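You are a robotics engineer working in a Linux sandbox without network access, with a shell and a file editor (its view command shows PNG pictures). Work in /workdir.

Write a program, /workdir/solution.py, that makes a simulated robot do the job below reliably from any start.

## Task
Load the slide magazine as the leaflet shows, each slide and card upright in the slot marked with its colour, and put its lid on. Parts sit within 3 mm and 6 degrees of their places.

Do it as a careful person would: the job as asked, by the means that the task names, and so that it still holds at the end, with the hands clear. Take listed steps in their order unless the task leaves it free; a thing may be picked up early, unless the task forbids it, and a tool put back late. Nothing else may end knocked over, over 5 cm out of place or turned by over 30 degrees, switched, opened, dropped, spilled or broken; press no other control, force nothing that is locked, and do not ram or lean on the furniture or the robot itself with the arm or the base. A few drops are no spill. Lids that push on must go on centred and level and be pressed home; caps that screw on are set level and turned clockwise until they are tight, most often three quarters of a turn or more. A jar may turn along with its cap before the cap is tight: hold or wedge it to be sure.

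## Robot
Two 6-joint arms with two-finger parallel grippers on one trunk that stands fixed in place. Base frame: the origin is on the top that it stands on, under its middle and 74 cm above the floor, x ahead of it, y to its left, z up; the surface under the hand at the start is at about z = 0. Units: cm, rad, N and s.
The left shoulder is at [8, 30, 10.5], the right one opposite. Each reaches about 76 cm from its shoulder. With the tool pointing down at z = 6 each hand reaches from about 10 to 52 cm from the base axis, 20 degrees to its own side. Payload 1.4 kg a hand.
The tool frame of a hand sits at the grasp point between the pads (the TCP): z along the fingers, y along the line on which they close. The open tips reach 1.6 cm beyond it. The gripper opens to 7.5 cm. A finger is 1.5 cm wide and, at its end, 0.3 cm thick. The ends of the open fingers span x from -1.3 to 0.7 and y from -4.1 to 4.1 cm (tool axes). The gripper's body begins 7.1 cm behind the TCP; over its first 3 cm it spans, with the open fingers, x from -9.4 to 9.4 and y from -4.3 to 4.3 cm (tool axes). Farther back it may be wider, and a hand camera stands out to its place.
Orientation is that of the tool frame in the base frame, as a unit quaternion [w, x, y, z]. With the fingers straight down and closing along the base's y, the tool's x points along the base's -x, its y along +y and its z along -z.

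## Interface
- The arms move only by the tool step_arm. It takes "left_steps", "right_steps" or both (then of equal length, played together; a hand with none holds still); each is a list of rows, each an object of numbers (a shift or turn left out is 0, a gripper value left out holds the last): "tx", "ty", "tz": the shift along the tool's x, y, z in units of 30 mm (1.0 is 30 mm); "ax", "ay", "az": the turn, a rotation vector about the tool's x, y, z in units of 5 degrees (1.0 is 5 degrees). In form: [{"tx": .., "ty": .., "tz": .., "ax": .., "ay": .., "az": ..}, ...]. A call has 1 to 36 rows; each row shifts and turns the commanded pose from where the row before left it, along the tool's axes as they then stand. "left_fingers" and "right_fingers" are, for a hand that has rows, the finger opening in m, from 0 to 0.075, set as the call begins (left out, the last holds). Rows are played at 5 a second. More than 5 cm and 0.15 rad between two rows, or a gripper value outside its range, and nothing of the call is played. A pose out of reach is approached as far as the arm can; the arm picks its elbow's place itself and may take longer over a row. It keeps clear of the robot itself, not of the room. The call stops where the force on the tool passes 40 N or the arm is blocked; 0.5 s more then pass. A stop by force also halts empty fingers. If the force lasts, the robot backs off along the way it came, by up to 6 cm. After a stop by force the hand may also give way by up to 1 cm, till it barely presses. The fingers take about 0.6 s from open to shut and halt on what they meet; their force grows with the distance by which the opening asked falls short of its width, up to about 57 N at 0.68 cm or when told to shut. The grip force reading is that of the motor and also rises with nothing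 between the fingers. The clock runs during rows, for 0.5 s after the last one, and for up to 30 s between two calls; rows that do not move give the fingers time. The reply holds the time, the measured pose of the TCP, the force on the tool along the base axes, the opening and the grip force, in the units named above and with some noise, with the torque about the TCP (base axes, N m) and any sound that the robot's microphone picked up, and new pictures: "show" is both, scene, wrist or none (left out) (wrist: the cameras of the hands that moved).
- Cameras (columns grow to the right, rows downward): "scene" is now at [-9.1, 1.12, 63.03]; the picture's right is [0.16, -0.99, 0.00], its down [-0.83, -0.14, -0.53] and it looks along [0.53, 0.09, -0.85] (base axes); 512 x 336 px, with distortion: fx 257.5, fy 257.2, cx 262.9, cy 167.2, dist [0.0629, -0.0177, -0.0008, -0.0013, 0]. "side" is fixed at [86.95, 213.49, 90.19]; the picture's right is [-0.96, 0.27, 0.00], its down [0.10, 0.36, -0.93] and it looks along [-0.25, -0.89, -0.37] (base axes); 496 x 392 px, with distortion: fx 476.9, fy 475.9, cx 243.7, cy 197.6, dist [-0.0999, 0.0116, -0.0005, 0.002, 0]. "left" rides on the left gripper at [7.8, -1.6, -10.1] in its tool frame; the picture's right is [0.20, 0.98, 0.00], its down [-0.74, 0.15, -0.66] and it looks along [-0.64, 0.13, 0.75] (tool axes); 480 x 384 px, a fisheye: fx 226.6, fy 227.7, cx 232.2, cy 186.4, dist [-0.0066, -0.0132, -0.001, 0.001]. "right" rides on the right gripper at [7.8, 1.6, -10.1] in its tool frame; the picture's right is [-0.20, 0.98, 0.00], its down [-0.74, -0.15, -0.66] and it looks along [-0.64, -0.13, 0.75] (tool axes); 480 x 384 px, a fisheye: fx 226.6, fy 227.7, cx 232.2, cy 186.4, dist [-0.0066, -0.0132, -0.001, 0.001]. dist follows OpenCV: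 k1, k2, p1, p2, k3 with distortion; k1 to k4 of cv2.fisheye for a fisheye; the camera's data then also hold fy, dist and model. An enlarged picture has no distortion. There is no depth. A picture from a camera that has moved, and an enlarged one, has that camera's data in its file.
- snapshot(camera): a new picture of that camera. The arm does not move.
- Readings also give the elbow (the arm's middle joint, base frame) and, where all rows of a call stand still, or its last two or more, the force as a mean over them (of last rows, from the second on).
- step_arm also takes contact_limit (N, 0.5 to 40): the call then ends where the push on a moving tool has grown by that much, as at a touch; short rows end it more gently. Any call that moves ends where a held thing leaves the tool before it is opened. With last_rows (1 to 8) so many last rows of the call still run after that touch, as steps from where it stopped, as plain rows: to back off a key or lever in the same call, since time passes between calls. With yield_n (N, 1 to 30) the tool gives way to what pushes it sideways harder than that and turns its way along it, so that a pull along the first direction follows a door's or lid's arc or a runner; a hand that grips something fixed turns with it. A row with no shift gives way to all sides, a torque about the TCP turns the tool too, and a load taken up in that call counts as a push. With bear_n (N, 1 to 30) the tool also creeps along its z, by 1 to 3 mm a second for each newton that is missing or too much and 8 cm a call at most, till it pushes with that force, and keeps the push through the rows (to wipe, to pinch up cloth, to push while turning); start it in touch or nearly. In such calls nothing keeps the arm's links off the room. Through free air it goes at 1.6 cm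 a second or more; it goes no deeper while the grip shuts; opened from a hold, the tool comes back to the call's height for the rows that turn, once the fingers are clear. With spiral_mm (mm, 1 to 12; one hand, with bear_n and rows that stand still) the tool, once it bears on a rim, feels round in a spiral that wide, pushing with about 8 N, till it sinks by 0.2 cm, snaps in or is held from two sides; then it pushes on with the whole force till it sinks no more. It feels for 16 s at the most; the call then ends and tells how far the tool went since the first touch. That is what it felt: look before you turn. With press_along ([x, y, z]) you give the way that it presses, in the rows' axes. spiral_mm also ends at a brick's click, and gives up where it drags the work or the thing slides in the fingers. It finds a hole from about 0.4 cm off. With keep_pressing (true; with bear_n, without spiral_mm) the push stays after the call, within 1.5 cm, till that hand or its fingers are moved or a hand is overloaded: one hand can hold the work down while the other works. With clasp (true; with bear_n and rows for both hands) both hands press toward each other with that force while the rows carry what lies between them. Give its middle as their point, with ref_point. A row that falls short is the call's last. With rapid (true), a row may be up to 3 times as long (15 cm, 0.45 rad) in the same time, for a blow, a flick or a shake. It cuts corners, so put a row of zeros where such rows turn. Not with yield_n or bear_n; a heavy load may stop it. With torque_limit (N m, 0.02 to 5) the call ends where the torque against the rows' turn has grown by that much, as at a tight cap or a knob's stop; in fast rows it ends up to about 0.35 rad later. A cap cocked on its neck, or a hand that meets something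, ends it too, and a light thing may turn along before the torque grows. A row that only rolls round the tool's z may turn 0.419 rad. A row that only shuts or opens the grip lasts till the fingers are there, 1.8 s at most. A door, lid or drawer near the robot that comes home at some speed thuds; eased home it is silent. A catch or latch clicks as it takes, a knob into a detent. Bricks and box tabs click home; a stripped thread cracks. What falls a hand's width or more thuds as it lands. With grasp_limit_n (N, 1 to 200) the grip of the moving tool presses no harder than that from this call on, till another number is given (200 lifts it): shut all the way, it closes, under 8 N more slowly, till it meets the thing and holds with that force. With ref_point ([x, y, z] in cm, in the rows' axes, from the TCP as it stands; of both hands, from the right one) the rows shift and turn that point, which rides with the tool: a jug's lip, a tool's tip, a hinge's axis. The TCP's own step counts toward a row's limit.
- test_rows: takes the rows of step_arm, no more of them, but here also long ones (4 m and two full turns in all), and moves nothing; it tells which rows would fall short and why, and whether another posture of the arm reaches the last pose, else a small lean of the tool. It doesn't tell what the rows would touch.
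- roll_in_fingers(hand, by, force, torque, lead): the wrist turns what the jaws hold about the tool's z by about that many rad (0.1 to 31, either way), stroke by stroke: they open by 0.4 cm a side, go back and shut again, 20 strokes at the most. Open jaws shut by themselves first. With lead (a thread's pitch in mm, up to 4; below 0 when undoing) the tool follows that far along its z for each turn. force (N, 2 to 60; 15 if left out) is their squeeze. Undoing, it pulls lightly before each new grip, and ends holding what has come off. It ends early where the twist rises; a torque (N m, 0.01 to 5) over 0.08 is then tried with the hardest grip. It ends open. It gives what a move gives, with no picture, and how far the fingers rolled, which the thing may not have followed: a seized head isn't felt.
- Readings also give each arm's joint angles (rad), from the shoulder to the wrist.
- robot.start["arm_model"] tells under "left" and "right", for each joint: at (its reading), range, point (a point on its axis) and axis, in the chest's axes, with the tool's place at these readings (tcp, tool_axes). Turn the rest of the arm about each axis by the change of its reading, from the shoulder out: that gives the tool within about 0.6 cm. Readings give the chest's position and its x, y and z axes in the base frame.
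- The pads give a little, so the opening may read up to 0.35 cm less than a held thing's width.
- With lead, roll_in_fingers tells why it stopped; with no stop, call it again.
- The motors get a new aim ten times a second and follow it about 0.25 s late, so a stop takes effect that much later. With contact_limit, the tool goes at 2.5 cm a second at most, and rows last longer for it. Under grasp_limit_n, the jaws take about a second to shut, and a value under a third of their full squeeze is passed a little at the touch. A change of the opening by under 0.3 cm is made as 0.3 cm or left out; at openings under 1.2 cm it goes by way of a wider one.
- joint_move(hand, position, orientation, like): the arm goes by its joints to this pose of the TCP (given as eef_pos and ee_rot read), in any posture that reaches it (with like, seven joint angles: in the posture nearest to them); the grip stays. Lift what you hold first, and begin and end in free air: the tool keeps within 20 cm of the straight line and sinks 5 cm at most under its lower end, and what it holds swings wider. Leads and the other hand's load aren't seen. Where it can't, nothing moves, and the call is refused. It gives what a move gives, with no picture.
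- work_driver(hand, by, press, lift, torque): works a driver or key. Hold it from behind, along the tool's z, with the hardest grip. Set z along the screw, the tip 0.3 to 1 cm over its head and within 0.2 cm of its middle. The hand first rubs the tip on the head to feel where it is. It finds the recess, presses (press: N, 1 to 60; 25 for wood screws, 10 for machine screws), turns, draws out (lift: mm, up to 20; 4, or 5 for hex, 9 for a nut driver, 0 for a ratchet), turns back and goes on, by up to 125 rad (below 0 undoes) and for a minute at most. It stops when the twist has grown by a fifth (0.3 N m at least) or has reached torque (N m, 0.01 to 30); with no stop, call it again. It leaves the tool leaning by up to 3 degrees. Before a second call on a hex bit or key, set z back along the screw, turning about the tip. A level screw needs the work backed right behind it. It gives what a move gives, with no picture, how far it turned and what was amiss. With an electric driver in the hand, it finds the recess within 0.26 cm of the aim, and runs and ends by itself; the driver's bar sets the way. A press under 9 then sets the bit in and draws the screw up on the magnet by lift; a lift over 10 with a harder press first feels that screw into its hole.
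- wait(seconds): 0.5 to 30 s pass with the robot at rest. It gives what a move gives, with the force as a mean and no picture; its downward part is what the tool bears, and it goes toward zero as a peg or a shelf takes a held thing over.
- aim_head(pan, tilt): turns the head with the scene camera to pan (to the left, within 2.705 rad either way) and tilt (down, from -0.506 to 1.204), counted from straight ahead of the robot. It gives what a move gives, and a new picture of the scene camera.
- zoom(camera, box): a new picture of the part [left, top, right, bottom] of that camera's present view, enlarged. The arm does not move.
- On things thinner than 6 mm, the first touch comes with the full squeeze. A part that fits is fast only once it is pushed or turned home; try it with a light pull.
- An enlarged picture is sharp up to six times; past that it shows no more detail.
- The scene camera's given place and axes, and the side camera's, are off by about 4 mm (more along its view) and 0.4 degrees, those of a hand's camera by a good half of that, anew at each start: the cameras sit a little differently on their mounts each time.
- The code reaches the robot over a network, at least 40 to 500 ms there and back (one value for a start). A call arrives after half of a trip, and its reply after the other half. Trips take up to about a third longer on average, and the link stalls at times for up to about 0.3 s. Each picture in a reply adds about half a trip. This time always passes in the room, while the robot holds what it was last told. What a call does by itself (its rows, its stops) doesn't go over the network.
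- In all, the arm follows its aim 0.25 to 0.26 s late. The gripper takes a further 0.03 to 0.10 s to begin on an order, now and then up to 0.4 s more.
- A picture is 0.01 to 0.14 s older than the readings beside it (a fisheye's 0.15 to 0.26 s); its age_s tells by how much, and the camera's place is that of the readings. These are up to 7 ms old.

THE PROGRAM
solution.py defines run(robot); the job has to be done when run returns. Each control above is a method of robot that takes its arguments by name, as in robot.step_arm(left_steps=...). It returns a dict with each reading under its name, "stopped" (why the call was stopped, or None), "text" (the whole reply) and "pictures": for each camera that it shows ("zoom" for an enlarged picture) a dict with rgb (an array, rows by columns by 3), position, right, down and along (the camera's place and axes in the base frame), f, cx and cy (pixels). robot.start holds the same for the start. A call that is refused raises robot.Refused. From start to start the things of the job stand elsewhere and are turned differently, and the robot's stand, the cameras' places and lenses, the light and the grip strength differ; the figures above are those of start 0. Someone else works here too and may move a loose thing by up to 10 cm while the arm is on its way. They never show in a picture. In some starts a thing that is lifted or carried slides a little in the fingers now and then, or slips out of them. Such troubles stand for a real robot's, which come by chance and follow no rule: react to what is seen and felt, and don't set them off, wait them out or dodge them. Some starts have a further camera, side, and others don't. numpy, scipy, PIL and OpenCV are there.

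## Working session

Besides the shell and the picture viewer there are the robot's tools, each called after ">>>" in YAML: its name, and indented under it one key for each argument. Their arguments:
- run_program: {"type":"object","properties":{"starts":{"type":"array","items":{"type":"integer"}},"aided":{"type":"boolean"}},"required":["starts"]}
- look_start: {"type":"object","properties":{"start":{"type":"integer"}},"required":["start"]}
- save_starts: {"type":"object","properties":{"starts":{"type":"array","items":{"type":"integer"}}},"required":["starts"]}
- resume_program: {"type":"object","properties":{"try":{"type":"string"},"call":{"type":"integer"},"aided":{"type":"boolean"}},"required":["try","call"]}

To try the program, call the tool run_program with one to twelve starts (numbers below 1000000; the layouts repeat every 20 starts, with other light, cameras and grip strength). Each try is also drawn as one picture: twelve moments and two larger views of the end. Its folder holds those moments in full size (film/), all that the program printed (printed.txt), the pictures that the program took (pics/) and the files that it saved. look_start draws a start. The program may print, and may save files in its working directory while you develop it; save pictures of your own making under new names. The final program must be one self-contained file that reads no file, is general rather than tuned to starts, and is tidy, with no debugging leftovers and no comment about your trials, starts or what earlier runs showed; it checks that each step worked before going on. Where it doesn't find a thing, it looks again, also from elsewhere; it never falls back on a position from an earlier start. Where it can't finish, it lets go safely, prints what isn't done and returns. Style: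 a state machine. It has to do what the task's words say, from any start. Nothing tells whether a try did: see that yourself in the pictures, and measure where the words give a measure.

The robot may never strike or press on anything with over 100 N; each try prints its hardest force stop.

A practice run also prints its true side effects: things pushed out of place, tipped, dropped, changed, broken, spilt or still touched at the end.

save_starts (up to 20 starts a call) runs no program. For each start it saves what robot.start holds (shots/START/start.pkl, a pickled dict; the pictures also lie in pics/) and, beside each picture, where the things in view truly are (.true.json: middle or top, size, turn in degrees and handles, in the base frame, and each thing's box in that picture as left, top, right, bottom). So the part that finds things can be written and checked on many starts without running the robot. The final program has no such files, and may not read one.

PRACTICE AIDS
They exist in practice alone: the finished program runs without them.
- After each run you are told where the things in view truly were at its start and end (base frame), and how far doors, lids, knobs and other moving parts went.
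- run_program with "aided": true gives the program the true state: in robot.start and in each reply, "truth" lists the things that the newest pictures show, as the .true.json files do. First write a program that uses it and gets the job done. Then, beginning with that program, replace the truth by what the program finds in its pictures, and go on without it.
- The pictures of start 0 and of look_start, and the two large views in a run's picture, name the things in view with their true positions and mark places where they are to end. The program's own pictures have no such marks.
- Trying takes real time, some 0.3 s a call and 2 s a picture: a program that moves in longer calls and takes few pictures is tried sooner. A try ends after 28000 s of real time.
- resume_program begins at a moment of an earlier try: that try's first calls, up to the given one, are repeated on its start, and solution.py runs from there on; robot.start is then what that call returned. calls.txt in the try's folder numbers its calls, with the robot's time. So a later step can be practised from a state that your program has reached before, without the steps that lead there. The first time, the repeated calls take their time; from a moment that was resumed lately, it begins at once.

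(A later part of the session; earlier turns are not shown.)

```bash
cd /workdir/dev; cat p3_fit.py
```

```text
# ---------------------------------------------------------------- fitting a shape to a picture

class Shape:
    """What a thing looks like: short pieces of its edges, spots of known colour, and its solid boxes."""

    def __init__(self, boxes=(), ground=None):
        self.edges, self.spots, self.boxes, self.ground = np.zeros((0, 13)), np.zeros((0, 9)), list(boxes), ground

    def line(self, a, b, weight=1.0, piece=0.7, across=(0, 0, 0), step=(0, 0, 0)):
        """An edge; step is the change of colour when it is crossed along across, where that is known."""
        a, b = np.array(a, float), np.array(b, float)
        n = max(1, round(np.linalg.norm(b - a) / piece))
        rows = [np.r_[a + (b - a) * (i + 0.5) / n, (b - a) * 0.4 / n, across, step, weight] for i in range(n)]
        self.edges = np.vstack([self.edges, rows])

    def outline(self, box, weight=1.0, piece=0.7, axes=(0, 1, 2)):
        corners = box.corners()
        for axis in axes:
            bit = 4 >> axis
            for i in range(8):
                if not i & bit:
                    self.line(corners[i], corners[i | bit], weight, piece)

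    def sticker(self, x0, x1, y0, y1, z, step):
        """The rim of a flat coloured patch that faces up."""
        for a, b, across in (((x0, y0), (x1, y0), (0, 1)), ((x0, y1), (x1, y1), (0, -1)),
                             ((x0, y0), (x0, y1), (1, 0)), ((x1, y0), (x1, y1), (-1, 0))):
            self.line((*a, z), (*b, z), min(1.0, 2 * np.linalg.norm(step)), 0.75, (*across, 0), step)

    def paint(self, points, colour, facing=(0, 0, 0)):
        self.spots = np.vstack([self.spots, np.c_[points, np.tile(np.r_[colour, facing], (len(points), 1))]])

    @staticmethod
    def agreement(got, spots):
        """For each row of colours, how well its pattern agrees with that of the spots, up to 1."""
        if len(spots) < 6:
            return np.zeros(len(got))
        want = hue_space(spots[:, 3:6])
        want, got = want - want.mean(0), got - got.mean(1, keepdims=True)
        return (got * want).sum((1, 2)) / np.sqrt(((got ** 2).sum((1, 2)) + 1e-3) * (want ** 2).sum() + 1e-9)

    def corners(self):
        return np.vstack([box.corners() for box in self.boxes])

    def filling(self):
        """Small balls (x, y, z, radius) over the first box."""
        box = self.boxes[0]
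        points = grid(*[np.linspace(-h, h, 1 + int(np.ceil(h))) if h > 0.5 else [0] for h in box.half])
        return np.c_[apply(box.T, points), np.full(len(points), 0.2)]

    def add(self, other, T):
        """Takes in the edges and boxes of another shape."""
        edges = other.edges.copy()
        edges[:, :3] = apply(T, edges[:, :3])
        edges[:, 3:6], edges[:, 6:9] = edges[:, 3:6] @ T[:3, :3].T, edges[:, 6:9] @ T[:3, :3].T
        self.edges = np.vstack([self.edges, edges])
        self.boxes += [box.at(T) for box in other.boxes]


class PlainShape(Shape):
    """A shape of one colour."""

    @staticmethod
    def agreement(got, spots):
        """For each row of colours, how nearly each face has an even shade of the spots' colour, up to 1."""
        total = np.zeros(len(got))
        for facing in np.unique(spots[:, 6:], axis=0):
            face, want = got[:, (spots[:, 6:] == facing).all(1)], hue_space(spots[0, 3:6])
            middle = np.median(face, axis=1, keepdims=True)
            size = np.linalg.norm(middle, axis=2) + 1e-3
            uneven = ((face - middle) ** 2).sum(2) / (0.2 * size + 0.04) ** 2
            unlike = (np.linalg.norm(np.cross(middle, want), axis=2) / size / np.linalg.norm(want) / 0.6) ** 2
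            total += (1 / (1 + uneven) / (1 + unlike)).sum(1)
        return (total + 1.5) / (len(spots) + 3)


class Match:
    """A shape's pose T in the camera's frame, with the share of its edges that were seen there."""

    def __init__(self, T, score=0.0, colour=0.0, merit=-1.0, information=None, pull=None):
        self.T, self.score, self.colour, self.merit, self.information, self.pull = T, score, colour, merit, information, pull


class Fitter:
    """Finds a shape in a picture, near the pose T (camera's frame); other boxes, in that frame, hide parts of it."""

    def __init__(self, picture, shape, T, hiding=()):
        self.picture, self.shape, self.T, self.hiding = picture, shape, T, list(hiding)
        self.edges = shape.edges if shape.ground is None else self.shaded()

    def shaded(self):
        """The edges, each with the step between the colours of the boxes, or the ground, on its two sides."""
        e, R, boxes = self.shape.edges.copy(), self.T[:3, :3], self.shape.boxes
        X = apply(self.T, e[:, :3])
        across = np.cross(X, e[:, 3:6] @ R.T)
        across /= np.linalg.norm(across, axis=1, keepdims=True) + 1e-9
        colours = np.array([box.colour for box in boxes] + [self.shape.ground])
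        before, after = (colours[np.argmin([box.at(self.T).depth(X + side * across) for box in boxes]
                                           + [np.full(len(X), 9.0)], axis=0)] for side in (-0.06, 0.06))
        size = np.linalg.norm(after - before, axis=1)
        e[:, 6:9], e[:, 9:12] = across @ R, (after - before) * (size[:, None] > 0.35)
        e[:, 12] *= np.where(size > 0, 1.5, 0.4)
        return e

    def visible(self, T, points):
        X = apply(T, points)
        boxes = [box.at(T).grown(-0.02) for box in self.shape.boxes] + self.hiding
        return (X[:, 2] > 1) & self.picture.inside(self.picture.pixels(X), 3) & seen(X, boxes)

    def moves(self, T, points):
        """Pixels of the points, and how they move with a small twist of the shape."""
        uv = self.picture.pixels(apply(T, points))
        steps = np.eye(6) * 1e-3
        return uv, np.stack([self.picture.pixels(apply(T @ twist(s), points)) - uv for s in steps], -1) * 1e3

    def pieces(self, T):
        """The edges in view, their pixel spans and their pixel normals."""
        e = self.edges
        e = e[self.visible(T, np.vstack([e[:, :3] + e[:, 3:6], e[:, :3] - e[:, 3:6]])).reshape(2, -1).all(0)]
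        uv = self.picture.pixels(apply(T, e[:, :3]))
        span = self.picture.pixels(apply(T, e[:, :3] + e[:, 3:6])) - uv
        length = np.linalg.norm(span, axis=1, keepdims=True)
        normal = span[:, ::-1] * [1, -1] / np.maximum(length, 1e-6)
        across = self.picture.pixels(apply(T, e[:, :3] + 0.01 * e[:, 6:9])) - uv
        normal *= np.where((across * normal).sum(1, keepdims=True) < 0, -1, 1)
        X, along = apply(T, e[:, :3]), e[:, 3:6] @ T[:3, :3].T
        facing = np.linalg.norm(np.cross(X, along), axis=1) / np.linalg.norm(X, axis=1) / np.linalg.norm(along, axis=1)
        e[:, 12] *= np.minimum(1, 1.5 * facing)
        keep = length[:, 0] > 0.2
        return e[keep], span[keep], normal[keep]

    @staticmethod
    def strength(change, step):
        """How much a change of colour over a pixel is like the edge's own, from 0 to 1."""
        size = np.linalg.norm(step, axis=-1)
        g = np.where(size > 0, np.maximum((change * step).sum(-1), 0) / (size + 1e-9), np.linalg.norm(change, axis=-1))
        return g ** 2 / (g ** 2 + (0.028 + 0.025 * size) ** 2), g

    def landings(self, T, twists, points):
        """The pixels of the points for each twist of the shape."""
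        X = points @ np.swapaxes(T[:3, :3] @ turn(twists[:, 3:]), 1, 2) + apply(T, twists[:, :3])[:, None]
        return self.picture.pixels(X)

    def likeness(self, T, twists, spots, blur):
        """For each twist of the shape, how well the spots' colours agree with the picture."""
        at = self.landings(T, twists, spots[:, :3])
        return self.shape.agreement(hue_space(self.picture.sample(at, 1.0 if spots[:, 6:].any() else blur)), spots)

    def spots(self, T):
        """The spots in view, but for those on faces that are seen edge on."""
        spots = self.shape.spots[self.visible(T, self.shape.spots[:, :3])]
        back = inv(T)[:3, 3] - spots[:, :3]
        return spots[(back * spots[:, 6:]).sum(1) >= 0.07 * np.linalg.norm(back, axis=1) * spots[:, 6:].any(1)]

    def search(self, spread, keep, tries):
        """The best few poses within the spread (a covariance of twists), looked for from coarse to fine."""
        random = np.random.default_rng(0)
        values, axes = np.linalg.eigh(spread)
        root = axes * np.sqrt(np.maximum(values, 0))
        (e, _, normal), spots = self.pieces(self.T), self.spots(self.T)
        if len(e) < 6:
            return []

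        def merit(units, blur):
            at = self.landings(self.T, units @ root.T, e[:, :3])
            change = self.picture.sample(at + normal * blur, blur) - self.picture.sample(at - normal * blur, blur)
            return (self.strength(change * 0.3, e[:, 9:12])[0] @ e[:, 12] / e[:, 12].sum()
                    + self.likeness(self.T, units @ root.T, spots, blur) - 0.004 * (units ** 2).sum(1))

        J = self.moves(self.T, e[:, :3])[1].reshape(-1, 6) @ root
        gains, ways = np.linalg.eigh(J.T @ J / len(e))
        gains, blurs = np.sqrt(np.maximum(gains, 1e-9)), [1.0, 1.0, 1.5]
        while np.maximum(1, 3 * gains / blurs[-1]).prod() > tries:
            blurs.append(1.5 * blurs[-1])
        units = random.normal(size=(tries, 6)) * 1.4
        scores, found = np.concatenate([merit(part, blurs[-1]) for part in np.array_split(units, 8)]), []
        for _ in range(3 * keep):
            best = units[np.argmax(scores)]
            scores[np.linalg.norm((units - best) @ ways * gains, axis=1) < 3 * blurs[-1]] = -9
            for blur in [blurs[-1]] + blurs[::-1]:
                near = best + random.normal(size=(90, 6)) * np.minimum(1.2 * blur / gains, 0.5) @ ways.T
                near[0] = best
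                values = merit(near, blur)
                best = near[np.argmax(values)]
            found.append((values.max(), self.T @ twist(root @ best)))
        return [T for _, T in sorted(found, key=lambda pair: -pair[0])[:keep]]

    def offsets(self, T, window):
        """For each edge in view: the offset (px) to the likeliest edge of the picture, its strength and its lever."""
        e, span, normal = self.pieces(T)
        uv, J = self.moves(T, e[:, :3])
        d = np.arange(-2.5 * window - 1.5, 2.5 * window + 1.6, 0.5)
        at = (uv[:, None, None] + d[:, None, None] * normal[:, None, None]
              + np.linspace(-1, 1, 7)[:, None] * span[:, None, None])
        profile = self.picture.sample(at).mean(2)
        power, g = self.strength((profile[:, 2:] - profile[:, :-2]) * self.picture.softness, e[:, None, 9:12])
        d = d[2:-2]
        low, mid, high = g[:, :-2], g[:, 1:-1], g[:, 2:]
        merit = np.where((mid >= low) & (mid > high), power[:, 1:-1] * np.exp(-0.5 * (d / window) ** 2), 0)
        rows, best = np.arange(len(e)), merit.argmax(1)
        fine = 0.25 * (high - low)[rows, best] / np.maximum((2 * mid - low - high)[rows, best], 1e-6)
        power = np.where(merit[rows, best] > 0, power[rows, best + 1], 0)
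        return d[best] + np.clip(fine, -0.25, 0.25), power, e[:, 12], np.einsum("ni,nij->nj", normal, J)

    def refine(self, T, spread, windows=(4, 3, 2, 1.5, 1.2, 1, 1)):
        """Draws the edges onto those of the picture, from T on."""
        prior = np.linalg.inv(spread + np.eye(6) * 1e-9)
        for window in windows:
            if len(self.pieces(T)[0]) < 6:
                return Match(T)
            d, power, weight, J = self.offsets(T, window)
            away = untwist(inv(self.T) @ T)
            step = np.zeros(6)
            for _ in range(4):
                w = weight * power / (1 + ((d - J @ step) / (0.6 * window)) ** 2) ** 2
                information = J.T @ (J * w[:, None])
                step = np.linalg.solve(information + prior, J.T @ (w * d) - prior @ away)
            T = T @ twist(step)
        d -= J @ step
        score = weight @ (power * np.exp(-0.5 * (d / self.picture.softness) ** 2)) / weight.sum()
        colour = self.likeness(T, np.zeros((1, 6)), self.spots(T), 0.7)[0]
        shown = min(1.0, weight.sum() / max(self.pieces(self.T)[0][:, 12].sum(), 1))
        return Match(T, score, colour, (score + colour) * (0.7 + 0.3 * shown), information, J.T @ (w * d))

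    def find(self, spread, keep=3, tries=2400):
        matches = [self.refine(T, spread) for T in [self.T] + self.search(spread, keep, tries)]
        return max(matches, key=lambda m: m.merit)


def sweep(picture, eye, shape, keep, margin=2.5):
    """The likeliest few places of a shape on the whole table, by its colours and those of the bare top round it."""
    (x, y), t = np.abs(shape.boxes[0].corners()).max(0)[:2] + margin, np.linspace(-1, 1, 7)
    spots = shape.spots[::1 + len(shape.spots) // 90, :6]
    if margin:
        ring = np.vstack([grid(x * t, [-y, y], [0]), grid([-x, x], y * t, [0])])
        spots = np.vstack([spots, np.c_[ring, np.tile(TOP, (len(ring), 1))]])
    xs, ys, pad = np.arange(-35.0, 121), np.arange(-100.0, 101), 30
    levels = {z: hue_space(picture.sample(picture.pixels(apply(inv(eye), grid(xs, ys, [z]))), 1.0))
              .reshape(len(xs), len(ys), 3) for z in set(spots[:, 2])}
    want = hue_space(spots[:, 3:]).astype(np.float32)
    want -= want.mean(0)
    yaws, scores = np.arange(48) * np.pi / 24, []
    for yaw in yaws:
        cells = apply(flat(pad, pad, yaw), spots[:, :3]).round().astype(int)
        got = np.stack([levels[z][i:i - 2 * pad, j:j - 2 * pad] for (i, j, _), z in zip(cells, spots[:, 2])])
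        got -= got.mean(0)
        power = (want ** 2).sum()
        scores.append(np.einsum("nxyc,nc->xy", got, want) / np.sqrt(power * (np.einsum("nxyc,nxyc->xy", got, got) + 0.3 * power)))
    scores, places, found = np.ravel(scores), grid(yaws, xs[pad:-pad], ys[pad:-pad]), []
    for _ in range(keep):
        yaw, x, y = places[scores.argmax()]
        found.append(flat(x, y, yaw))
        scores[(np.hypot(*(places[:, 1:] - (x, y)).T) < 8) & (np.abs(wrap(places[:, 0] - yaw, np.pi)) < 0.6)] = -1
    return found


def hue_space(rgb):
    """Colours in terms that count hue for more than brightness."""
    return rgb @ np.array([[0.35, 1.0, 0.6], [0.35, -1.0, 0.6], [0.35, 0.0, -1.2]], np.float32)


def spread_of(cm, degrees):
    """A covariance of twists from the standard deviations along and about the axes."""
    return np.diag(np.r_[np.broadcast_to(cm, 3), np.radians(np.broadcast_to(degrees, 3))] ** 2)


def carried(spread, T):
    """The spread of twists in one frame, as twists of the frame that lies at T in it."""
    R, (x, y, z) = T[:3, :3], T[:3, 3]
    A = np.block([[R.T, R.T @ np.array([[0, z, -y], [-z, 0, x], [y, -x, 0]])], [np.zeros((3, 3)), R.T]])
    return A @ spread @ A.T
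```

```bash
cd /workdir/dev; cat p4_kit.py p5_belief.py
```

```text
# ---------------------------------------------------------------- the kit

ORDER = ("brown", "grey", "pink", "green", "purple", "orange", "card",
         "black", "teal", "red", "white", "blue", "yellow", "card")
PALETTE = {name: np.array(rgb) / 255 for name, rgb in {
    "brown": (112, 62, 42), "grey": (140, 140, 140), "pink": (232, 125, 165), "green": (50, 135, 50),
    "purple": (110, 55, 145), "orange": (245, 120, 35), "card": (228, 195, 125), "black": (52, 52, 50),
    "teal": (40, 170, 155), "red": (205, 45, 42), "white": (235, 232, 222), "blue": (50, 75, 175),
    "yellow": (240, 205, 35)}.items()}
PLATE, WALL, LABEL = np.array([0.76, 0.74, 0.69]), np.array([0.62, 0.59, 0.5]), np.array([0.82, 0.2, 0.19])
WOOD, TOP, TINT = np.array([0.42, 0.22, 0.13]), np.array([0.85, 0.78, 0.42]), np.array([0.62, 0.65, 0.52])
PAPER, BLACK = np.array([0.88, 0.85, 0.75]), np.array([0.13, 0.13, 0.13])

DECK, FLOOR, LEDGE, RIM = 1.62, 1.6, 2.6, 3.81
SLIDE = np.array([2.5, 0.15, 2.5])
GROOVES = ((-3.3, 0.8), (3.3, 2.0))
SEATS = [shift(x, y, z + SLIDE[2]) for (y, z), xs in zip(GROOVES, ((-12, -4, 4, 12), (-8, 0, 8))) for x in xs]
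LID_BODY, LID_BAR = Box.spanning((-3.3, -6.35, 0), (3.3, 6.35, 5.6)), Box.spanning((-0.6, -2.48, 5.6), (0.6, 2.48, 7.18))
LID_SEAT = shift(0, 0.8, LEDGE)


def slot(k):
    """Where the middle of a slide is, in the magazine's frame, when it stands in slot k."""
    return shift(0, 5.99 - 0.8 * k, FLOOR + SLIDE[2])


def magazine_shape():
    """x runs along the slots, y from the label to the far end."""
    s = Shape([Box.spanning((-5.4, -8.25, 0), (5.4, 8.25, DECK)), Box.spanning((-3.38, -5.62, 0), (3.38, 7.18, LEDGE)),
               Box.spanning((-2.95, -5.19, 0), (2.95, 6.77, 3.42)),
               *[Box.spanning((side * 2.72, -5.19, 0), (side * 2.78, 6.77, RIM)) for side in (-1, 1)]])
    s.sticker(-2.99, 2.99, -7.91, -6.0, DECK, LABEL - PLATE)
    s.paint(grid(np.linspace(-2.7, 2.7, 7), [-7.7, -6.25], [DECK]), LABEL)
    s.paint(grid([-4.8, -3.8, 3.8, 4.8], [-7.5, -6.5, -5.5, 7.0, 7.7], [DECK]), PLATE)
    s.paint(grid([-2.4, 0, 2.4], np.linspace(-4, 6, 5), [3.6]), WALL)
    for side in (-1, 1):
        for k, name in enumerate(ORDER):
            y = slot(k)[1, 3]
            s.sticker(*sorted((side * 3.57, side * 5.08)), y - 0.35, y + 0.35, DECK, PALETTE[name] - PLATE)
            s.paint(grid(side * np.array([3.95, 4.4, 4.85]), [y], [DECK]), PALETTE[name])
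            if k:
                crest = (side * 2.03, y + 0.4, 3.75)
                s.line(crest, (side * 2.6, *crest[1:]), 0.4)
                for flank in (y + 0.18, y + 0.62):
                    s.line((crest[0], flank, 3.42), (side * 2.6, flank, 3.42), 0.3)
                    s.line((crest[0], flank, 3.42), crest, 0.3)
        for x, z in ((3.38, LEDGE), (2.94, 3.65), (2.75, RIM)):
            s.line((side * x, -5, z), (side * x, 6.6, z), 0.5)
    for y in (-5.62, 7.18):
        s.line((-3.2, y, LEDGE), (3.2, y, LEDGE), 0.3)
    return s


def rack_shape():
    """x runs along the two grooves; the one at +y is a step higher."""
    s = Shape([Box.spanning((-15, -4.5, 0), (15, 4.5, 0.8), WOOD), Box.spanning((-15, 2.13, 0.8), (15, 4.5, 2.0), WOOD),
               *[Box.spanning((-15, y + side * 0.21, z), (15, y + side * 0.96, z + 1.2), WOOD)
                 for y, z in GROOVES for side in (-1, 1)]], TOP)
    for box in s.boxes:
        s.outline(box, 0.7, 1.5, axes=[0])
        s.outline(box, 1.0, 0.8, axes=[1, 2])
    along = np.linspace(-14, 14, 15)
    for y, z in ((-3.9, 2.0), (-1.2, 0.8), (1.0, 0.8), (2.7, 3.2), (3.9, 3.2)):
        s.paint(grid(along, [y], [z]), WOOD)
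    s.paint(grid(along, [-5.6, 5.6], [0]), TOP)
    s.paint(grid([-16.5, 16.5], [-3, 0, 3], [0]), TOP)
    return s


def slide_shape(name):
    """x runs along the top edge and y through the faces."""
    colour = PALETTE.get(name, WOOD + 0.1)
    tab = [Box.spanning((-1.25, -0.15, 2.5), (1.25, 0.15, 3.4), colour)] * (name == "card")
    s = PlainShape([Box(np.eye(4), SLIDE, colour)] + tab)
    for box in s.boxes:
        trimmed = box.grown(-0.012)
        s.outline(trimmed, 0.5, 0.6, axes=[0, 2])
        s.outline(trimmed, 2.0, axes=[1])
    along = np.linspace(-2.35, 2.35, 20)
    s.paint(grid(along, [0], [2.5]), colour, UP)
    for side in (-1, 1):
        s.paint(grid([2.5 * side], [0], along), colour, (side, 0, 0))
        for frame in (grid(along[::2], [0.15 * side], [-2, 2.1]), grid([-2.22, 2.22], [0.15 * side], along[3:-3:2])):
            s.paint(frame, colour, (0, side, 0))
        for end in (-1, 1) * (name != "card"):
            corner = np.array([1.765 * end, 0.15 * side, 1.21 * end])
            s.line(corner, corner * [-1, 1, 1], 0.3)
            s.line(corner, corner * [1, 1, -1], 0.6)
    return s


def loaded(rack, slides):
    """The shape of a rack with slides in it; each is a name and a pose."""
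    s = Shape(rack.boxes, TOP)
    s.edges, s.spots = rack.edges, rack.spots
    for name, T in slides:
        s.add(slide_shape(name), T)
        if name in PALETTE:
            frame = np.vstack([grid([-2.1, 2.1], [-0.15, 0.15], [0, 1, 2]), grid([-1, 0, 1], [-0.15, 0.15], [2]),
                               grid([-2.5, 2.5], [0], [0, 1, 2]), grid([-2, -1.5, 1.5, 2], [0], [2.5])])
            s.paint(apply(T, frame), 0.85 * PALETTE[name])
    return s


def lid_shape():
    s = Shape([LID_BODY, LID_BAR])
    for box in s.boxes:
        s.outline(box)
    s.paint(grid([-2.6, 2.6], np.linspace(-5.5, 5.5, 6), [5.6]), TINT)
    s.paint(grid([-1, 1], [-5.5, -4.5, 4.5, 5.5], [5.6]), TINT)
    s.paint(grid([0], np.linspace(-1.9, 1.9, 8), [7.18]), BLACK)
    return s


def leaflet_shape():
    """The board leans back along y from its foot on the x axis; a plate and a prop stand behind it."""
    board, wide, high = pose(turn([1.05, 0, 0]), (0, 0, 0.2)), 19.5, 30.4
    s = Shape([Box(board @ shift(0, high / 2, -1.55), (wide, high / 2, 1.5)),
               Box.spanning((-wide, 4, 0), (wide, 19, 6)), Box.spanning((-wide, 10, 0), (wide, 19, 16))])
    s.outline(Box(board @ shift(0, high / 2), (wide, high / 2, 0)), 0.5, 2.0, axes=[0, 1])
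    drawings = np.vstack([grid([-0.74, -0.23, 0.26, 0.75], [0.44, 0.73], [0]), grid([-0.12, 0.6], [0.15], [0])])
    blanks = np.vstack([grid([-0.45, 0.05, 0.53], [0.52, 0.8], [0]), grid([-0.45, 0.3, 0.85], [0.08, 0.2], [0]),
                        grid([0.3, 0.6, 0.9], [0.95], [0])])
    for places, colour in ((drawings, PAPER * 0.6), (blanks, PAPER)):
        for aside in (-0.7, 0.7):
            s.paint(apply(board, places * [wide, high, 0] + [aside, 0, 0]), colour)
    s.paint(grid(np.linspace(-wide, wide, 9), [-2.0], [0]), TOP)
    s.paint(grid([-wide - 2.5, wide + 2.5], [0, 2, 4], [0]), TOP)
    return s


def fingers_shape(opening):
    """The fingers' outline as the hand's camera sees it when they are wide open, in the tool frame."""
    s, darker = Shape(), np.full(3, -0.2)
    for side in (-1, 1):
        heel, toe, nail, waist, root, back = [(x, side * (opening / 2 + y), z) for x, y, z in (
            (-0.57, 0, 1.44), (0.73, 0, 1.44), (0.73, 0.26, 1.44), (0.75, 0.72, -1.26), (0.95, 1.43, -3.5), (-4.49, 0, -4))]
        s.line(toe, heel, 1, 0.4, (0, 0, -1), darker)
        s.line(heel, back, 1, 0.5, (1, 0, 0), darker)
        s.line(toe, nail, 2, 0.4, (0, 0, -1), darker)
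        s.line(nail, waist, 1, 0.4, (0, -side, 0), darker)
        s.line(waist, root, 1, 0.5, (0, -side, 0), darker)
    return s


def colour_misfits(picture, T, hiding):
    """How unlike each colour of the palette the frame of a slide is, whose pose T is in the camera's frame."""
    face = 0.15 * np.sign(inv(T)[1, 3])
    rim = np.vstack([grid([-2.2, -1.9, -1.6, 1.6, 1.9, 2.2], [0], [2.5]),
                     grid(np.linspace(-2.2, 2.2, 9), [face], [2.1]), grid([-2.2, 2.2], [face], [-0.5, 0.3, 1.1])])
    top = np.arange(len(rim)) < 6
    X = apply(T, rim)
    good = seen(X, hiding) & picture.inside(picture.pixels(X))
    good &= top | (abs(inv(T)[1, 3]) > 0.15 * np.linalg.norm(T[:3, 3]))
    if good.sum() < 3:
        return np.zeros(len(PALETTE))
    got = picture.sample(picture.pixels(X[good]), 0.5)[:, None, None]
    gains = np.exp(np.linspace(-0.7, 0.4, 12))[:, None]
    want = np.minimum(gains[..., None] * np.array(list(PALETTE.values())) * picture.cast(), 1)
    usual = np.where(top[good], 0.0, -0.15)[:, None, None]
    misfit = np.linalg.norm(hue_space(got - want), axis=-1) + 0.3 * np.abs(np.log(gains) - usual)
    return np.median(misfit.min(1), axis=0)

# ---------------------------------------------------------------- what is known

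FIT_NOISE = spread_of(0.025, 0.2)


class Belief:
    """One Kalman filter for the errors of the arms, the cameras and the things' poses."""

    def __init__(self):
        self.mean, self.cov, self.rows = np.zeros(0), np.zeros((0, 0)), {}

    def __getitem__(self, key):
        return self.mean[self.rows[key]]

    def renew(self, key, spread, keep=0.0):
        """Forgets all but a share of what is known under this key."""
        if key not in self.rows:
            self.rows[key] = np.arange(len(spread)) + len(self.mean)
            self.mean, self.cov = np.pad(self.mean, (0, len(spread))), np.pad(self.cov, (0, len(spread)))
        rows = self.rows[key]
        self.mean[rows] *= keep
        self.cov[rows] *= keep
        self.cov[:, rows] *= keep
        self.loosen(key, (1 - keep ** 2) * spread)

    def loosen(self, key, spread):
        self.cov[np.ix_(self.rows[key], self.rows[key])] += spread

    def expect(self, keys, predict):
        """A predicted pose, how it turns on each error, and its spread."""
        T, H = predict(), np.zeros((6, len(self.mean)))
        for row in np.concatenate([self.rows[key] for key in keys]):
            self.mean[row] += 1e-4
            H[:, row] = untwist(inv(T) @ predict()) / 1e-4
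            self.mean[row] -= 1e-4
        return T, H, H @ self.cov @ H.T + FIT_NOISE

    def learn(self, keys, predict, match):
        soften, before = np.linalg.inv(np.eye(6) + match.information @ FIT_NOISE), self.mean
        information, pull = soften @ match.information, soften @ match.pull
        for _ in range(3):
            T, H, _ = self.expect(keys, predict)
            away = untwist(inv(match.T) @ T) + H @ (before - self.mean)
            gain = self.cov @ H.T @ np.linalg.inv(np.eye(6) + information @ H @ self.cov @ H.T)
            self.mean = before + gain @ (pull - information @ away)
        self.cov -= gain @ information @ H @ self.cov
        self.cov = (self.cov + self.cov.T) / 2


class Thing:
    """A thing on the table or in a hand; its pose is kept in the frame of its holder."""

    def __init__(self, belief, name, shape, T, spread, holder=None):
        self.belief, self.name, self.shape = belief, name, shape
        self.put(T, spread, holder)

    def put(self, T, spread, holder=None):
        self.base, self.holder = T, holder
        self.belief.renew(self, spread)

    @property
    def local(self):
        return self.base @ twist(self.belief[self])

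    @property
    def T(self):
        return self.holder.T @ self.local if self.holder else self.local

    @property
    def keys(self):
        return [self] + (self.holder.keys if self.holder else [])

    def boxes(self):
        T = self.T
        return [box.at(T) for box in self.shape.boxes]
```

```bash
cd /workdir/dev; cat p6_arm.py p7_cell.py
```

```text
# ---------------------------------------------------------------- an arm

FRICTION_LAG = np.array([[-6, -16, -19, -13, -11, -9], [6, 14, 12, 11, 13, 10]]) / 1000
STICK_SLIP = np.array([2.0, 3.0, 3.5, 2.5, 2.5, 2.5]) / 1000
STIFFNESS = np.array([80, 85, 82, 15, 10, 10.0])
SWING, SHOULDER = np.eye(6)[:2]
ROW_UNITS = np.r_[[3.0] * 3, [np.radians(5)] * 3]
ARM_ERRORS = np.diag(np.r_[[0.025, 0.025, 0.025, 0.04, 0.03, 0.03], [0.3] * 3, [0.008] * 3, [3e-4, 3e-4, 1e-3],
                           [0.001, 0.001]] ** 2)
WOBBLE = np.diag(np.array([0.0015, 0.0012, 0.0012, 0.002, 0.002, 0.002]) ** 2)


class Trouble(Exception):
    """A step didn't work."""


class Arm:
    """Moves one arm along joint paths, making up for its friction and for the errors of its readings."""

    def __init__(self, robot, hand, belief):
        self.robot, self.hand, self.belief = robot, hand, belief
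        self.chain, self.wide = Chain(robot.start, hand), Picture(robot.start["pictures"][hand])
        self.keys = [(hand, "errors"), (hand, "wobble"), (hand, "fingers")]
        for key, spread in zip(self.keys, (ARM_ERRORS, WOBBLE, spread_of(0.25, 0.3))):
            belief.renew(key, spread)
        self.lag, self.way, self.held = FRICTION_LAG.copy(), np.zeros(6), None
        self.take(robot.start)
        self.aim, self.in_step, self.tuned = self.read, False, False

    @property
    def doubt(self):
        """About how far off its camera may be, in cm and in degrees."""
        return 0.5 if self.tuned else 2.5

    def find_fingers(self):
        """Learns from a picture at rest how the camera sits on the hand."""
        self.take(self.robot.wait(seconds=1))
        self.wide = Picture(self.robot.snapshot(camera=self.hand)["pictures"][self.hand])
        self.chain.camera = inv(self.chain.forward(self.read)) @ self.wide.T
        sight = self.keys, lambda: inv(self.lens)
        T, _, spread = self.belief.expect(*sight)
        match = Fitter(self.wide, fingers_shape(self.opening), T).find(spread)
        if match.score > 0.5:
            self.belief.learn(*sight, match)

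    def take(self, reply):
        self.reply, self.opening = reply, reply[self.hand + "_opening"]
        q = np.array(reply[self.hand + "_joint angles"])[JOINTS]
        off = reply[self.hand + "_eef_pos"] - self.chain.forward(q)[:3, 3]
        self.read = q + np.linalg.pinv(self.chain.jacobian(q)[:3], 0.05) @ off

    def offsets(self, q):
        """True less read joint angles: fixed errors, sag under the arm's weight, and play in the gears."""
        errors = self.belief[self.keys[0]]
        *joints, (tcp, _) = self.chain.frames(q)
        out = np.zeros(np.shape(q)) + errors[:6] + self.belief[self.keys[1]]
        for j, (p, _) in enumerate(joints):
            out[..., j + 1] += errors[12 + j] * (np.linalg.norm((tcp - p)[..., :2], axis=-1) - (30, 30, 8)[j])
        out[..., [0, 4]] += (errors[15:] - [0.0025, 0.0014]) * self.way[[0, 4]]
        return out

    @property
    def mount(self):
        """The true tool frame, in the one that the chain gives."""
        return self.chain.camera @ twist(self.belief[self.keys[0]][6:12]) @ inv(self.lens)

    @property
    def lens(self):
        """The camera in the true tool frame."""
        return twist(self.belief[self.keys[2]]) @ self.chain.camera

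    @property
    def q(self):
        return self.read + self.offsets(self.read)

    @property
    def T(self):
        return self.chain.forward(self.q) @ self.mount

    @property
    def eye(self):
        return self.T @ self.lens

    def solve(self, T):
        """True joint angles for these poses of the tool, and their room to the limits."""
        q, room = self.chain.inverse(T @ inv(self.mount))
        return q, np.where(room > -0.3, self.room(q), room)

    def room(self, q):
        return self.chain.room(q - self.offsets(q))

    def raised(self, T, least, most):
        """The pose T raised by most, or by as much as the arm can reach."""
        heights = np.arange(max(most, least + 0.1), least, -0.5)
        room = self.solve(np.array([shift(0, 0, height) @ T for height in heights]))[1]
        return shift(0, 0, heights[room > 0.07].max(initial=least)) @ T

    def line(self, *poses, step=0.5):
        """The joint path along straight lines from where the tool is through these poses."""
        out = [self.T]
        for T in poses:
            A, (cm, rad) = out[-1], apart(out[-1], T)
            out += [between(A, T, s) for s in np.linspace(0, 1, 2 + int(max(cm, 25 * rad) / step))[1:]]
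        return self.solve(np.array(out))[0]

    def sync(self):
        """Sets the commanded pose, which a stop leaves unknown, to where the arm is."""
        self.aim = np.clip(self.read, self.chain.limits[:, 0] + 0.03, self.chain.limits[:, 1] - 0.03)
        T = self.chain.forward(self.aim)
        quaternion = np.roll(Rotation.from_matrix(T[:3, :3]).as_quat(), 1)
        self.take(self.robot.joint_move(hand=self.hand, position=T[:3, 3].tolist(), orientation=quaternion.tolist()))
        self.belief.renew(self.keys[1], WOBBLE)
        self.in_step = True

    def rows(self, path, speed):
        """Commanded joint angles, row by row, along a path of true ones."""
        path = np.where(np.ptp(path, axis=0) > 1e-6, path - self.offsets(path), self.read)
        poses = self.chain.forward(path)
        steps = np.array([apart(A, B) for A, B in zip(poses, poses[1:])]) * [1, 27]
        along = np.r_[0, np.cumsum(np.maximum(steps.max(1), 25 * np.abs(np.diff(path, axis=0)).max(1)) + 1e-9)]
        count = int(np.ceil(along[-1] / speed))
        if count > 2:
            paces = np.minimum(1, (np.minimum(np.arange(count + 2), np.arange(count + 2)[::-1]) + 1) / 2.6)
        else:
            paces = np.ones(count)
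        at = np.cumsum(paces) / paces.sum() * along[-1]
        wanted = np.stack([np.interp(at, along, path[:, j]) for j in range(6)], 1)
        lag, last, aims = self.aim - self.read, self.read, []
        lag = np.where(np.abs(wanted - last).max(0) < 0.001, np.clip(lag, *0.5 * self.lag), lag)
        for q in wanted:
            change = np.where(np.abs(q - last) < 0.001, 0, q - last)
            lag = np.where(change > 0, np.maximum(lag, self.lag[1]), lag)
            lag = np.where(change < 0, np.minimum(lag, self.lag[0]), lag)
            lag = np.where(np.abs(q - self.read) > 0.012, np.clip(lag, *self.lag), lag)
            self.way, last = np.clip(self.way + change / 0.003, -1, 1), last + change
            aims.append(last + lag)
        return aims + aims[-1:] * 2

    def play(self, wanted, **options):
        """Sends the rows that take the commanded pose through these joint angles."""
        aims = [self.aim]
        for aim in np.clip(wanted, self.chain.limits[:, 0] + 0.005, self.chain.limits[:, 1] - 0.005):
            cm, rad = apart(self.chain.forward(aims[-1]), self.chain.forward(aim))
            aims += list(np.linspace(aims[-1], aim, 2 + int(max(cm / 4.7, rad / 0.14)))[1:])
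        aims = aims[1:]
        for first in range(0, len(aims), 36):
            poses = self.chain.forward(np.array([self.aim, *aims[first:first + 36]]))
            rows = [dict(zip(("tx", "ty", "tz", "ax", "ay", "az"), (untwist(inv(A) @ B) / ROW_UNITS).tolist()))
                    for A, B in zip(poses, poses[1:])]
            self.take(self.robot.step_arm(**{self.hand + "_steps": rows}, **options))
            self.aim = aims[first:first + 36][-1]
            if self.reply["stopped"]:
                self.aim, self.in_step = self.read, False
                raise Trouble(f"the {self.hand} arm was stopped: {self.reply['stopped']}")

    def follow(self, path, speed=3.0, opening=None, **options):
        """Follows a path of true joint angles at speed cm a row."""
        before = self.read
        if opening is not None:
            options[self.hand + "_fingers"] = opening / 100
        self.play(self.rows(path, speed), **options)
        moved = self.read - before
        self.belief.renew(self.keys[1], WOBBLE, keep=0.97 * np.exp(-np.abs(moved).max() / 0.4))
        for side, sign in enumerate((-1, 1)):
            surprise = np.clip(self.aim - self.read - self.lag[side], -0.004, 0.004)
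            self.lag[side] += 0.3 * surprise * (sign * moved > 0.02) * (self.way == sign)

    def go(self, *poses, speed=1.0, **options):
        self.follow(self.line(*poses), speed, **options)

    def nudge(self, T, point, speed=0.5, **options):
        """Moves toward the pose T with as few joints as will do, for each one that breaks loose adds an error."""
        q = self.q
        J = self.chain.jacobian(q)
        J[:3] += np.cross(J[3:].T, apply(self.T, point) - self.chain.forward(q)[:3, 3]).T
        J /= np.array([0.08, 0.08, 0.2, 0.02, 0.02, 0.025])[:, None]
        want, choices = J @ (self.solve(T)[0] - q), []
        for used in grid(*[[0, 1]] * 6)[1:]:
            change = np.linalg.lstsq(J * used, want, rcond=None)[0]
            cost = ((J @ change - want) ** 2).sum() + ((J * used * STICK_SLIP) ** 2).sum()
            choices.append((cost + 9 * (self.chain.room(self.read + change) < 0.02), change))
        self.follow(np.linspace(q, q + min(choices, key=lambda o: o[0])[1], 4), speed, **options)

    def lever(self, q, point):
        """How far a point of the tool is from the shoulder, seen from above."""
        return np.hypot(*(apply(self.chain.forward(q) @ self.mount, point) - self.chain.frames(q)[0][0])[:2])

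    def dip(self, point, down):
        """Lowers a point of the tool by the shoulder alone: friction holds the other joints, so it keeps its course."""
        self.follow(np.linspace(self.q, self.q + SHOULDER * down / self.lever(self.q, point), 4), 0.3)

    def stalled(self):
        """Whether the shoulder trails its command by more than friction makes it."""
        return self.aim[1] - self.read[1] > 0.033

    def push(self, force):
        """Bears down with the fingertips, by commanding each joint as far on as it gives under that force."""
        J, tool = self.chain.jacobian(self.read), self.chain.forward(self.read)[:3, 2]
        give = -force * (J[:3] + np.cross(J[3:].T, TIP * tool).T)[2] / 100 / STIFFNESS
        self.play([*np.linspace(self.aim, self.read + give, 4)[1:], self.read + give])
        self.belief.renew(self.keys[1], 4 * WOBBLE)

    def miss(self, T, point):
        """How far the tool is from the pose T, in cm at a point of it; height and tilt count for less."""
        away = turn_of(self.T[:3, :3] @ T[:3, :3].T)
        return np.linalg.norm(np.r_[(apply(self.T, point) - apply(T, point)) * [1, 1, 0.35], 2.5 * away])

    def settle(self, T, point, within, tries=5):
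        for _ in range(tries):
            if self.miss(T, point) > within:
                self.nudge(T, point)

    def grip(self, opening, rows=3, **options):
        self.play([self.aim] * rows, **{self.hand + "_fingers": opening / 100}, **options)

    def let_go(self, opening):
        self.held = None
        self.grip(min(opening, 7.5))

    def picture(self, points=None):
        """A picture of the hand's camera: enlarged to show these points, or else the whole view."""
        if points is None:
            picture = Picture(self.robot.snapshot(camera=self.hand)["pictures"][self.hand])
        else:
            box = self.wide.frame(apply(inv(self.eye), points))
            picture = Picture(self.robot.zoom(camera=self.hand, box=box)["pictures"]["zoom"])
        read = self.chain.inverse(picture.T @ inv(self.chain.camera))[0]
        if np.abs(read - self.read).max() < 0.05:
            self.read = read
        return picture

    def boxes(self):
        """What of the hand may hide things from its camera."""
        T, gap = self.T, self.opening / 2
        boxes = [Box.spanning((x, side * gap * (gap > 0.3), z), (0.75, side * (gap + thick), -7)) for side in (-1, 1)
                 for x, thick, z in ((-0.6, 0.3, 1.5), (-1.4, 0.5, 0.3), (-2.6, 0.8, -1.3), (-4.5, 1.5, -3.2))]
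        return [box.at(T) for box in boxes + [Box.spanning((-9.4, -4.3, -11), (1.4, 4.3, -6.6))]]

    def balls(self, q, opening=None):
        """Centres and radii of the balls that fill the arm: with what it holds, or else at the given opening."""
        hand = self.chain.hand_balls(self.opening if opening is None else opening)
        if self.held and opening is None:
            filling = self.held.shape.filling()
            hand = np.vstack([hand, np.c_[apply(self.held.local, filling[:, :3]), filling[:, 3]]])
        return self.chain.balls(q, np.c_[apply(self.mount, hand[:, :3]), hand[:, 3]])


class Head:
    """The scene camera."""

    keys, doubt = ["head"], 0.4

    def __init__(self, robot, belief):
        self.robot, self.belief = robot, belief
        self.wide = Picture(robot.start["pictures"]["scene"])
        belief.renew("head", spread_of([0.4, 0.4, 0.7], 0.4))

    @property
    def eye(self):
        return self.wide.T @ twist(self.belief["head"])

    def aim(self, pan, tilt):
        reply = self.robot.aim_head(pan=float(np.clip(pan, -2.6, 2.6)), tilt=float(np.clip(tilt, 0, 1.2)))
        self.wide = Picture(reply["pictures"]["scene"])
        self.belief.loosen("head", spread_of(0.02, 0.05))

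    def picture(self, points=None):
        """The whole view as the head turned, or one enlarged to show these points; it turns to them if it has to."""
        if points is None:
            return self.wide
        if not self.wide.inside(self.wide.project(points), 8).all():
            x, y, z = points.mean(0) - self.eye[:3, 3]
            self.aim(np.arctan2(y, x), np.arctan2(-z, np.hypot(x, y)))
        box = self.wide.frame(apply(inv(self.eye), points))
        return Picture(self.robot.zoom(camera="scene", box=box)["pictures"]["zoom"])

# ---------------------------------------------------------------- the work place

STANDING = spread_of([1.2, 1.2, 0.01], [0.03, 0.03, 6])
JOSTLED = spread_of([0.08, 0.08, 0], [0, 0, 0.4])
IN_GROOVE = carried(spread_of([0.25, 0.03, 0.02], [1.5, 0.3, 0.4]), shift(0, 0, 2))
CRUISE = 7.8
PARKED, LOOKOUT = np.array([[0.0, -0.45, 1.35, 0.9, np.pi / 2, 0.0], [0.0, -0.2, 1.6, 1.42, np.pi / 2, 0.0]])
POST = [Box.spanning((-5.2, -5.2, 0), (5.2, 5.2, 5.5)), Box(pose(turn([0, -0.2, 0]), (-6, 0, 32)), (2.6, 2.6, 33))]


class Cell:
    """The robot and the things round it: looking at them, and moving between them."""

    def __init__(self, robot):
        self.robot, self.belief, self.things, self.leaflet = robot, Belief(), [], None
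        self.head, self.overview = Head(robot, self.belief), None
        self.arms = [Arm(robot, hand, self.belief) for hand in ("left", "right")]

    def other(self, arm):
        return self.arms[1 - self.arms.index(arm)]

    def hiding(self, viewer, shown):
        """The boxes, in the camera's frame, that may hide the things to be shown."""
        boxes = [box for thing in self.things if thing not in shown for box in thing.boxes()]
        back = inv(viewer.eye)
        return [box.at(back).grown(-0.02) for box in boxes + (viewer.boxes() if viewer in self.arms else [])]

    def outline(self, thing):
        """The shape to look for, and the things in it; a rack counts with its slides."""
        slides = [other for other in self.things if other.holder is thing and thing.name == "rack"]
        return loaded(thing.shape, [(s.name, s.local) for s in slides]) if slides else thing.shape, [thing] + slides

    def see(self, viewer, picture, thing, least, doubt=None):
        """Learns from a picture where a thing is, which may have moved within doubt; tells whether it was there."""
        sight = viewer.keys + thing.keys, lambda: inv(viewer.eye) @ thing.T
        (T, _, spread), (shape, shown) = self.belief.expect(*sight), self.outline(thing)
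        fitter = Fitter(picture, shape, T, self.hiding(viewer, shown))
        match = fitter.find(spread)
        away = untwist(inv(T) @ match.T)
        unlikely = away @ np.linalg.solve(spread, away) > 30
        if doubt is not None:
            moved = fitter.find(spread + doubt)
            if moved.score > least and moved.merit > match.merit + (-0.05 if unlikely else 0.07):
                self.belief.loosen(thing, 2 * doubt)
                match = moved
        if match.score > least:
            self.belief.learn(*sight, match)
        return match.score > least

    def on_table(self, points):
        """Whether the first view of the table showed its top at these points."""
        uv = self.overview.project(points * [1, 1, 0])
        shades = self.overview.sample(uv) / self.overview.cast() / TOP
        return self.overview.inside(uv).all() and (np.ptp(shades, axis=1) < 0.22 * shades.mean(1)).all()

    def obstacles(self, arm, things):
        boxes = POST + [Box(shift(*other.chain.foot), (4.2, 4.2, 7)) for other in self.arms]
        boxes += [box for thing in things if thing.holder is not arm for box in thing.boxes()]
        if self.leaflet:
            wall = Box.spanning((-90, 33, 0), (90, 60, 120)).at(self.leaflet.T)
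            boxes += [box.grown(0.8) for box in self.leaflet.boxes()] + [wall]
        return boxes

    def clearance(self, arm, q, things=(), floor=0.0, opening=None, alone=False):
        """The least gap (cm) round the arm at these joint angles; the upper arm's foot is left out."""
        centres, radii = arm.balls(q, opening)
        own, own_radii = centres[..., :5, :], radii[:5]
        centres, radii = centres[..., 2:, :], radii[2:]
        gaps = centres[..., 2] - floor
        low, high = centres.reshape(-1, 3).min(0) - 9, centres.reshape(-1, 3).max(0) + 9
        for box in self.obstacles(arm, things):
            corners = box.corners()
            if (corners.max(0) > low).all() and (corners.min(0) < high).all():
                gaps = np.minimum(gaps, box.distance(centres))
        other = self.other(arm)
        for centre, radius in zip(*[part[:18] for part in other.balls(PARKED if alone else other.q)]):
            gaps = np.minimum(gaps, np.linalg.norm(centres - centre, axis=-1) - radius - 3)
        inner = np.linalg.norm(centres[..., 11:, None, :] - own[..., None, :, :], axis=-1) - own_radii - 1
        gaps[..., 11:] = np.minimum(gaps[..., 11:], inner.min(-1))
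        return (gaps - radii).min(-1)

    def free(self, arm, T):
        q, room = arm.solve(T)
        return room > 0.05 and self.clearance(arm, q, self.things) > 0.3

    def route(self, arm, goal, opening):
        """A short joint path to the goal that keeps, where it can, above all that stands on the table."""
        start, random = arm.q, np.random.default_rng(0)

        def gaps(path):
            return np.array([25 * arm.room(path), self.clearance(arm, path, self.things, opening=opening),
                             self.clearance(arm, path, floor=CRUISE, opening=opening)])

        def judge(vias):
            way = np.array([start, *vias, goal])
            path = np.vstack([np.linspace(a, b, 2 + int(np.abs(b - a).max() / 0.05))[:-1] for a, b in zip(way, way[1:])]
                             + [goal])
            away = np.abs(path[:, None] - [start, goal]).max(-1)
            wanted = np.minimum(1.2, (ends[:, None] - 0.3 + np.multiply.outer([5, 6, 3], away)).min(-1))
            lack = np.maximum(wanted - gaps(path), 0).max(1)
            return lack @ [5, 5, 1] + 2 * np.linalg.norm(np.diff(way, axis=0), axis=1).sum(), lack, vias, path

        ends = gaps(np.array([start, goal]))
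        cost, lack, vias, path = judge(np.linspace(start, goal, 5)[[1, 3]])
        for attempt in range(400):
            if not lack.any():
                break
            aside = random.normal(size=6) * [0.2, 0.4, 0.5, 0.6, 0.4, 0.2] - np.array([0, 0.5, 0, 0.2, 0, 0]) * (attempt % 2)
            trial = judge(vias + np.outer(random.choice([0, 1, 1], 2), aside) * random.uniform(0.2, 1) ** 2)
            if trial[0] < cost:
                cost, lack, vias, path = trial
        if lack[:2].max() > 0.6 or ends[:2, 1].min() < -0.5:
            raise Trouble(f"the {arm.hand} arm finds no free way")
        return path

    def travel(self, arm, goal, opening=None):
        if not arm.in_step:
            arm.sync()
        arm.follow(self.route(arm, goal, opening), opening=opening)

    def park(self, arm):
        if np.abs(PARKED - arm.q).max() > 0.2:
            self.travel(arm, PARKED)

    def lookouts(self):
        """Brings one camera after another to a view of the table."""
        for pan in (0, 0.7, -0.7):
            self.head.aim(pan, 1.0)
            yield self.head
        for arm in self.arms:
            for swing in (-0.9, 0, 0.9):
                if self.clearance(arm, LOOKOUT + swing * SWING, self.things) > 3:
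                    self.travel(arm, LOOKOUT + swing * SWING)
                    yield arm
            self.park(arm)

    def seek(self, shape, avoid, margin=2.5, yaw=6):
        """Looks for a thing from one place after another: gives its pose, a close picture and that camera's pose."""
        for viewer in self.lookouts():
            picture, eye, leads = viewer.picture(), viewer.eye, []
            spread = spread_of([1.5, 1.5, viewer.doubt], [viewer.doubt, viewer.doubt, yaw])
            for T in sweep(picture, eye, shape, 6, margin):
                if all(thing.boxes()[0].distance(T[:3, 3] + UP) > 1 for thing in avoid):
                    match = Fitter(picture, shape, inv(eye) @ T).find(spread, keep=1, tries=1000)
                    leads.append((match.merit, levelled(eye @ match.T)))
            for _, T in sorted(leads, key=lambda lead: -lead[0])[:3]:
                close = viewer.picture(apply(T, shape.corners() * 1.15))
                ways = [Fitter(close, shape, inv(viewer.eye) @ T @ F).find(spread) for F in (np.eye(4), HALF_TURN)]
                best = max(ways, key=lambda m: m.merit)
                if best.score > 0.45 and best.colour > 0.4:
                    T = levelled(viewer.eye @ best.T)
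                    for arm in self.arms:
                        self.park(arm)
                    return T, close, T @ inv(best.T)
        return None, None, None
```

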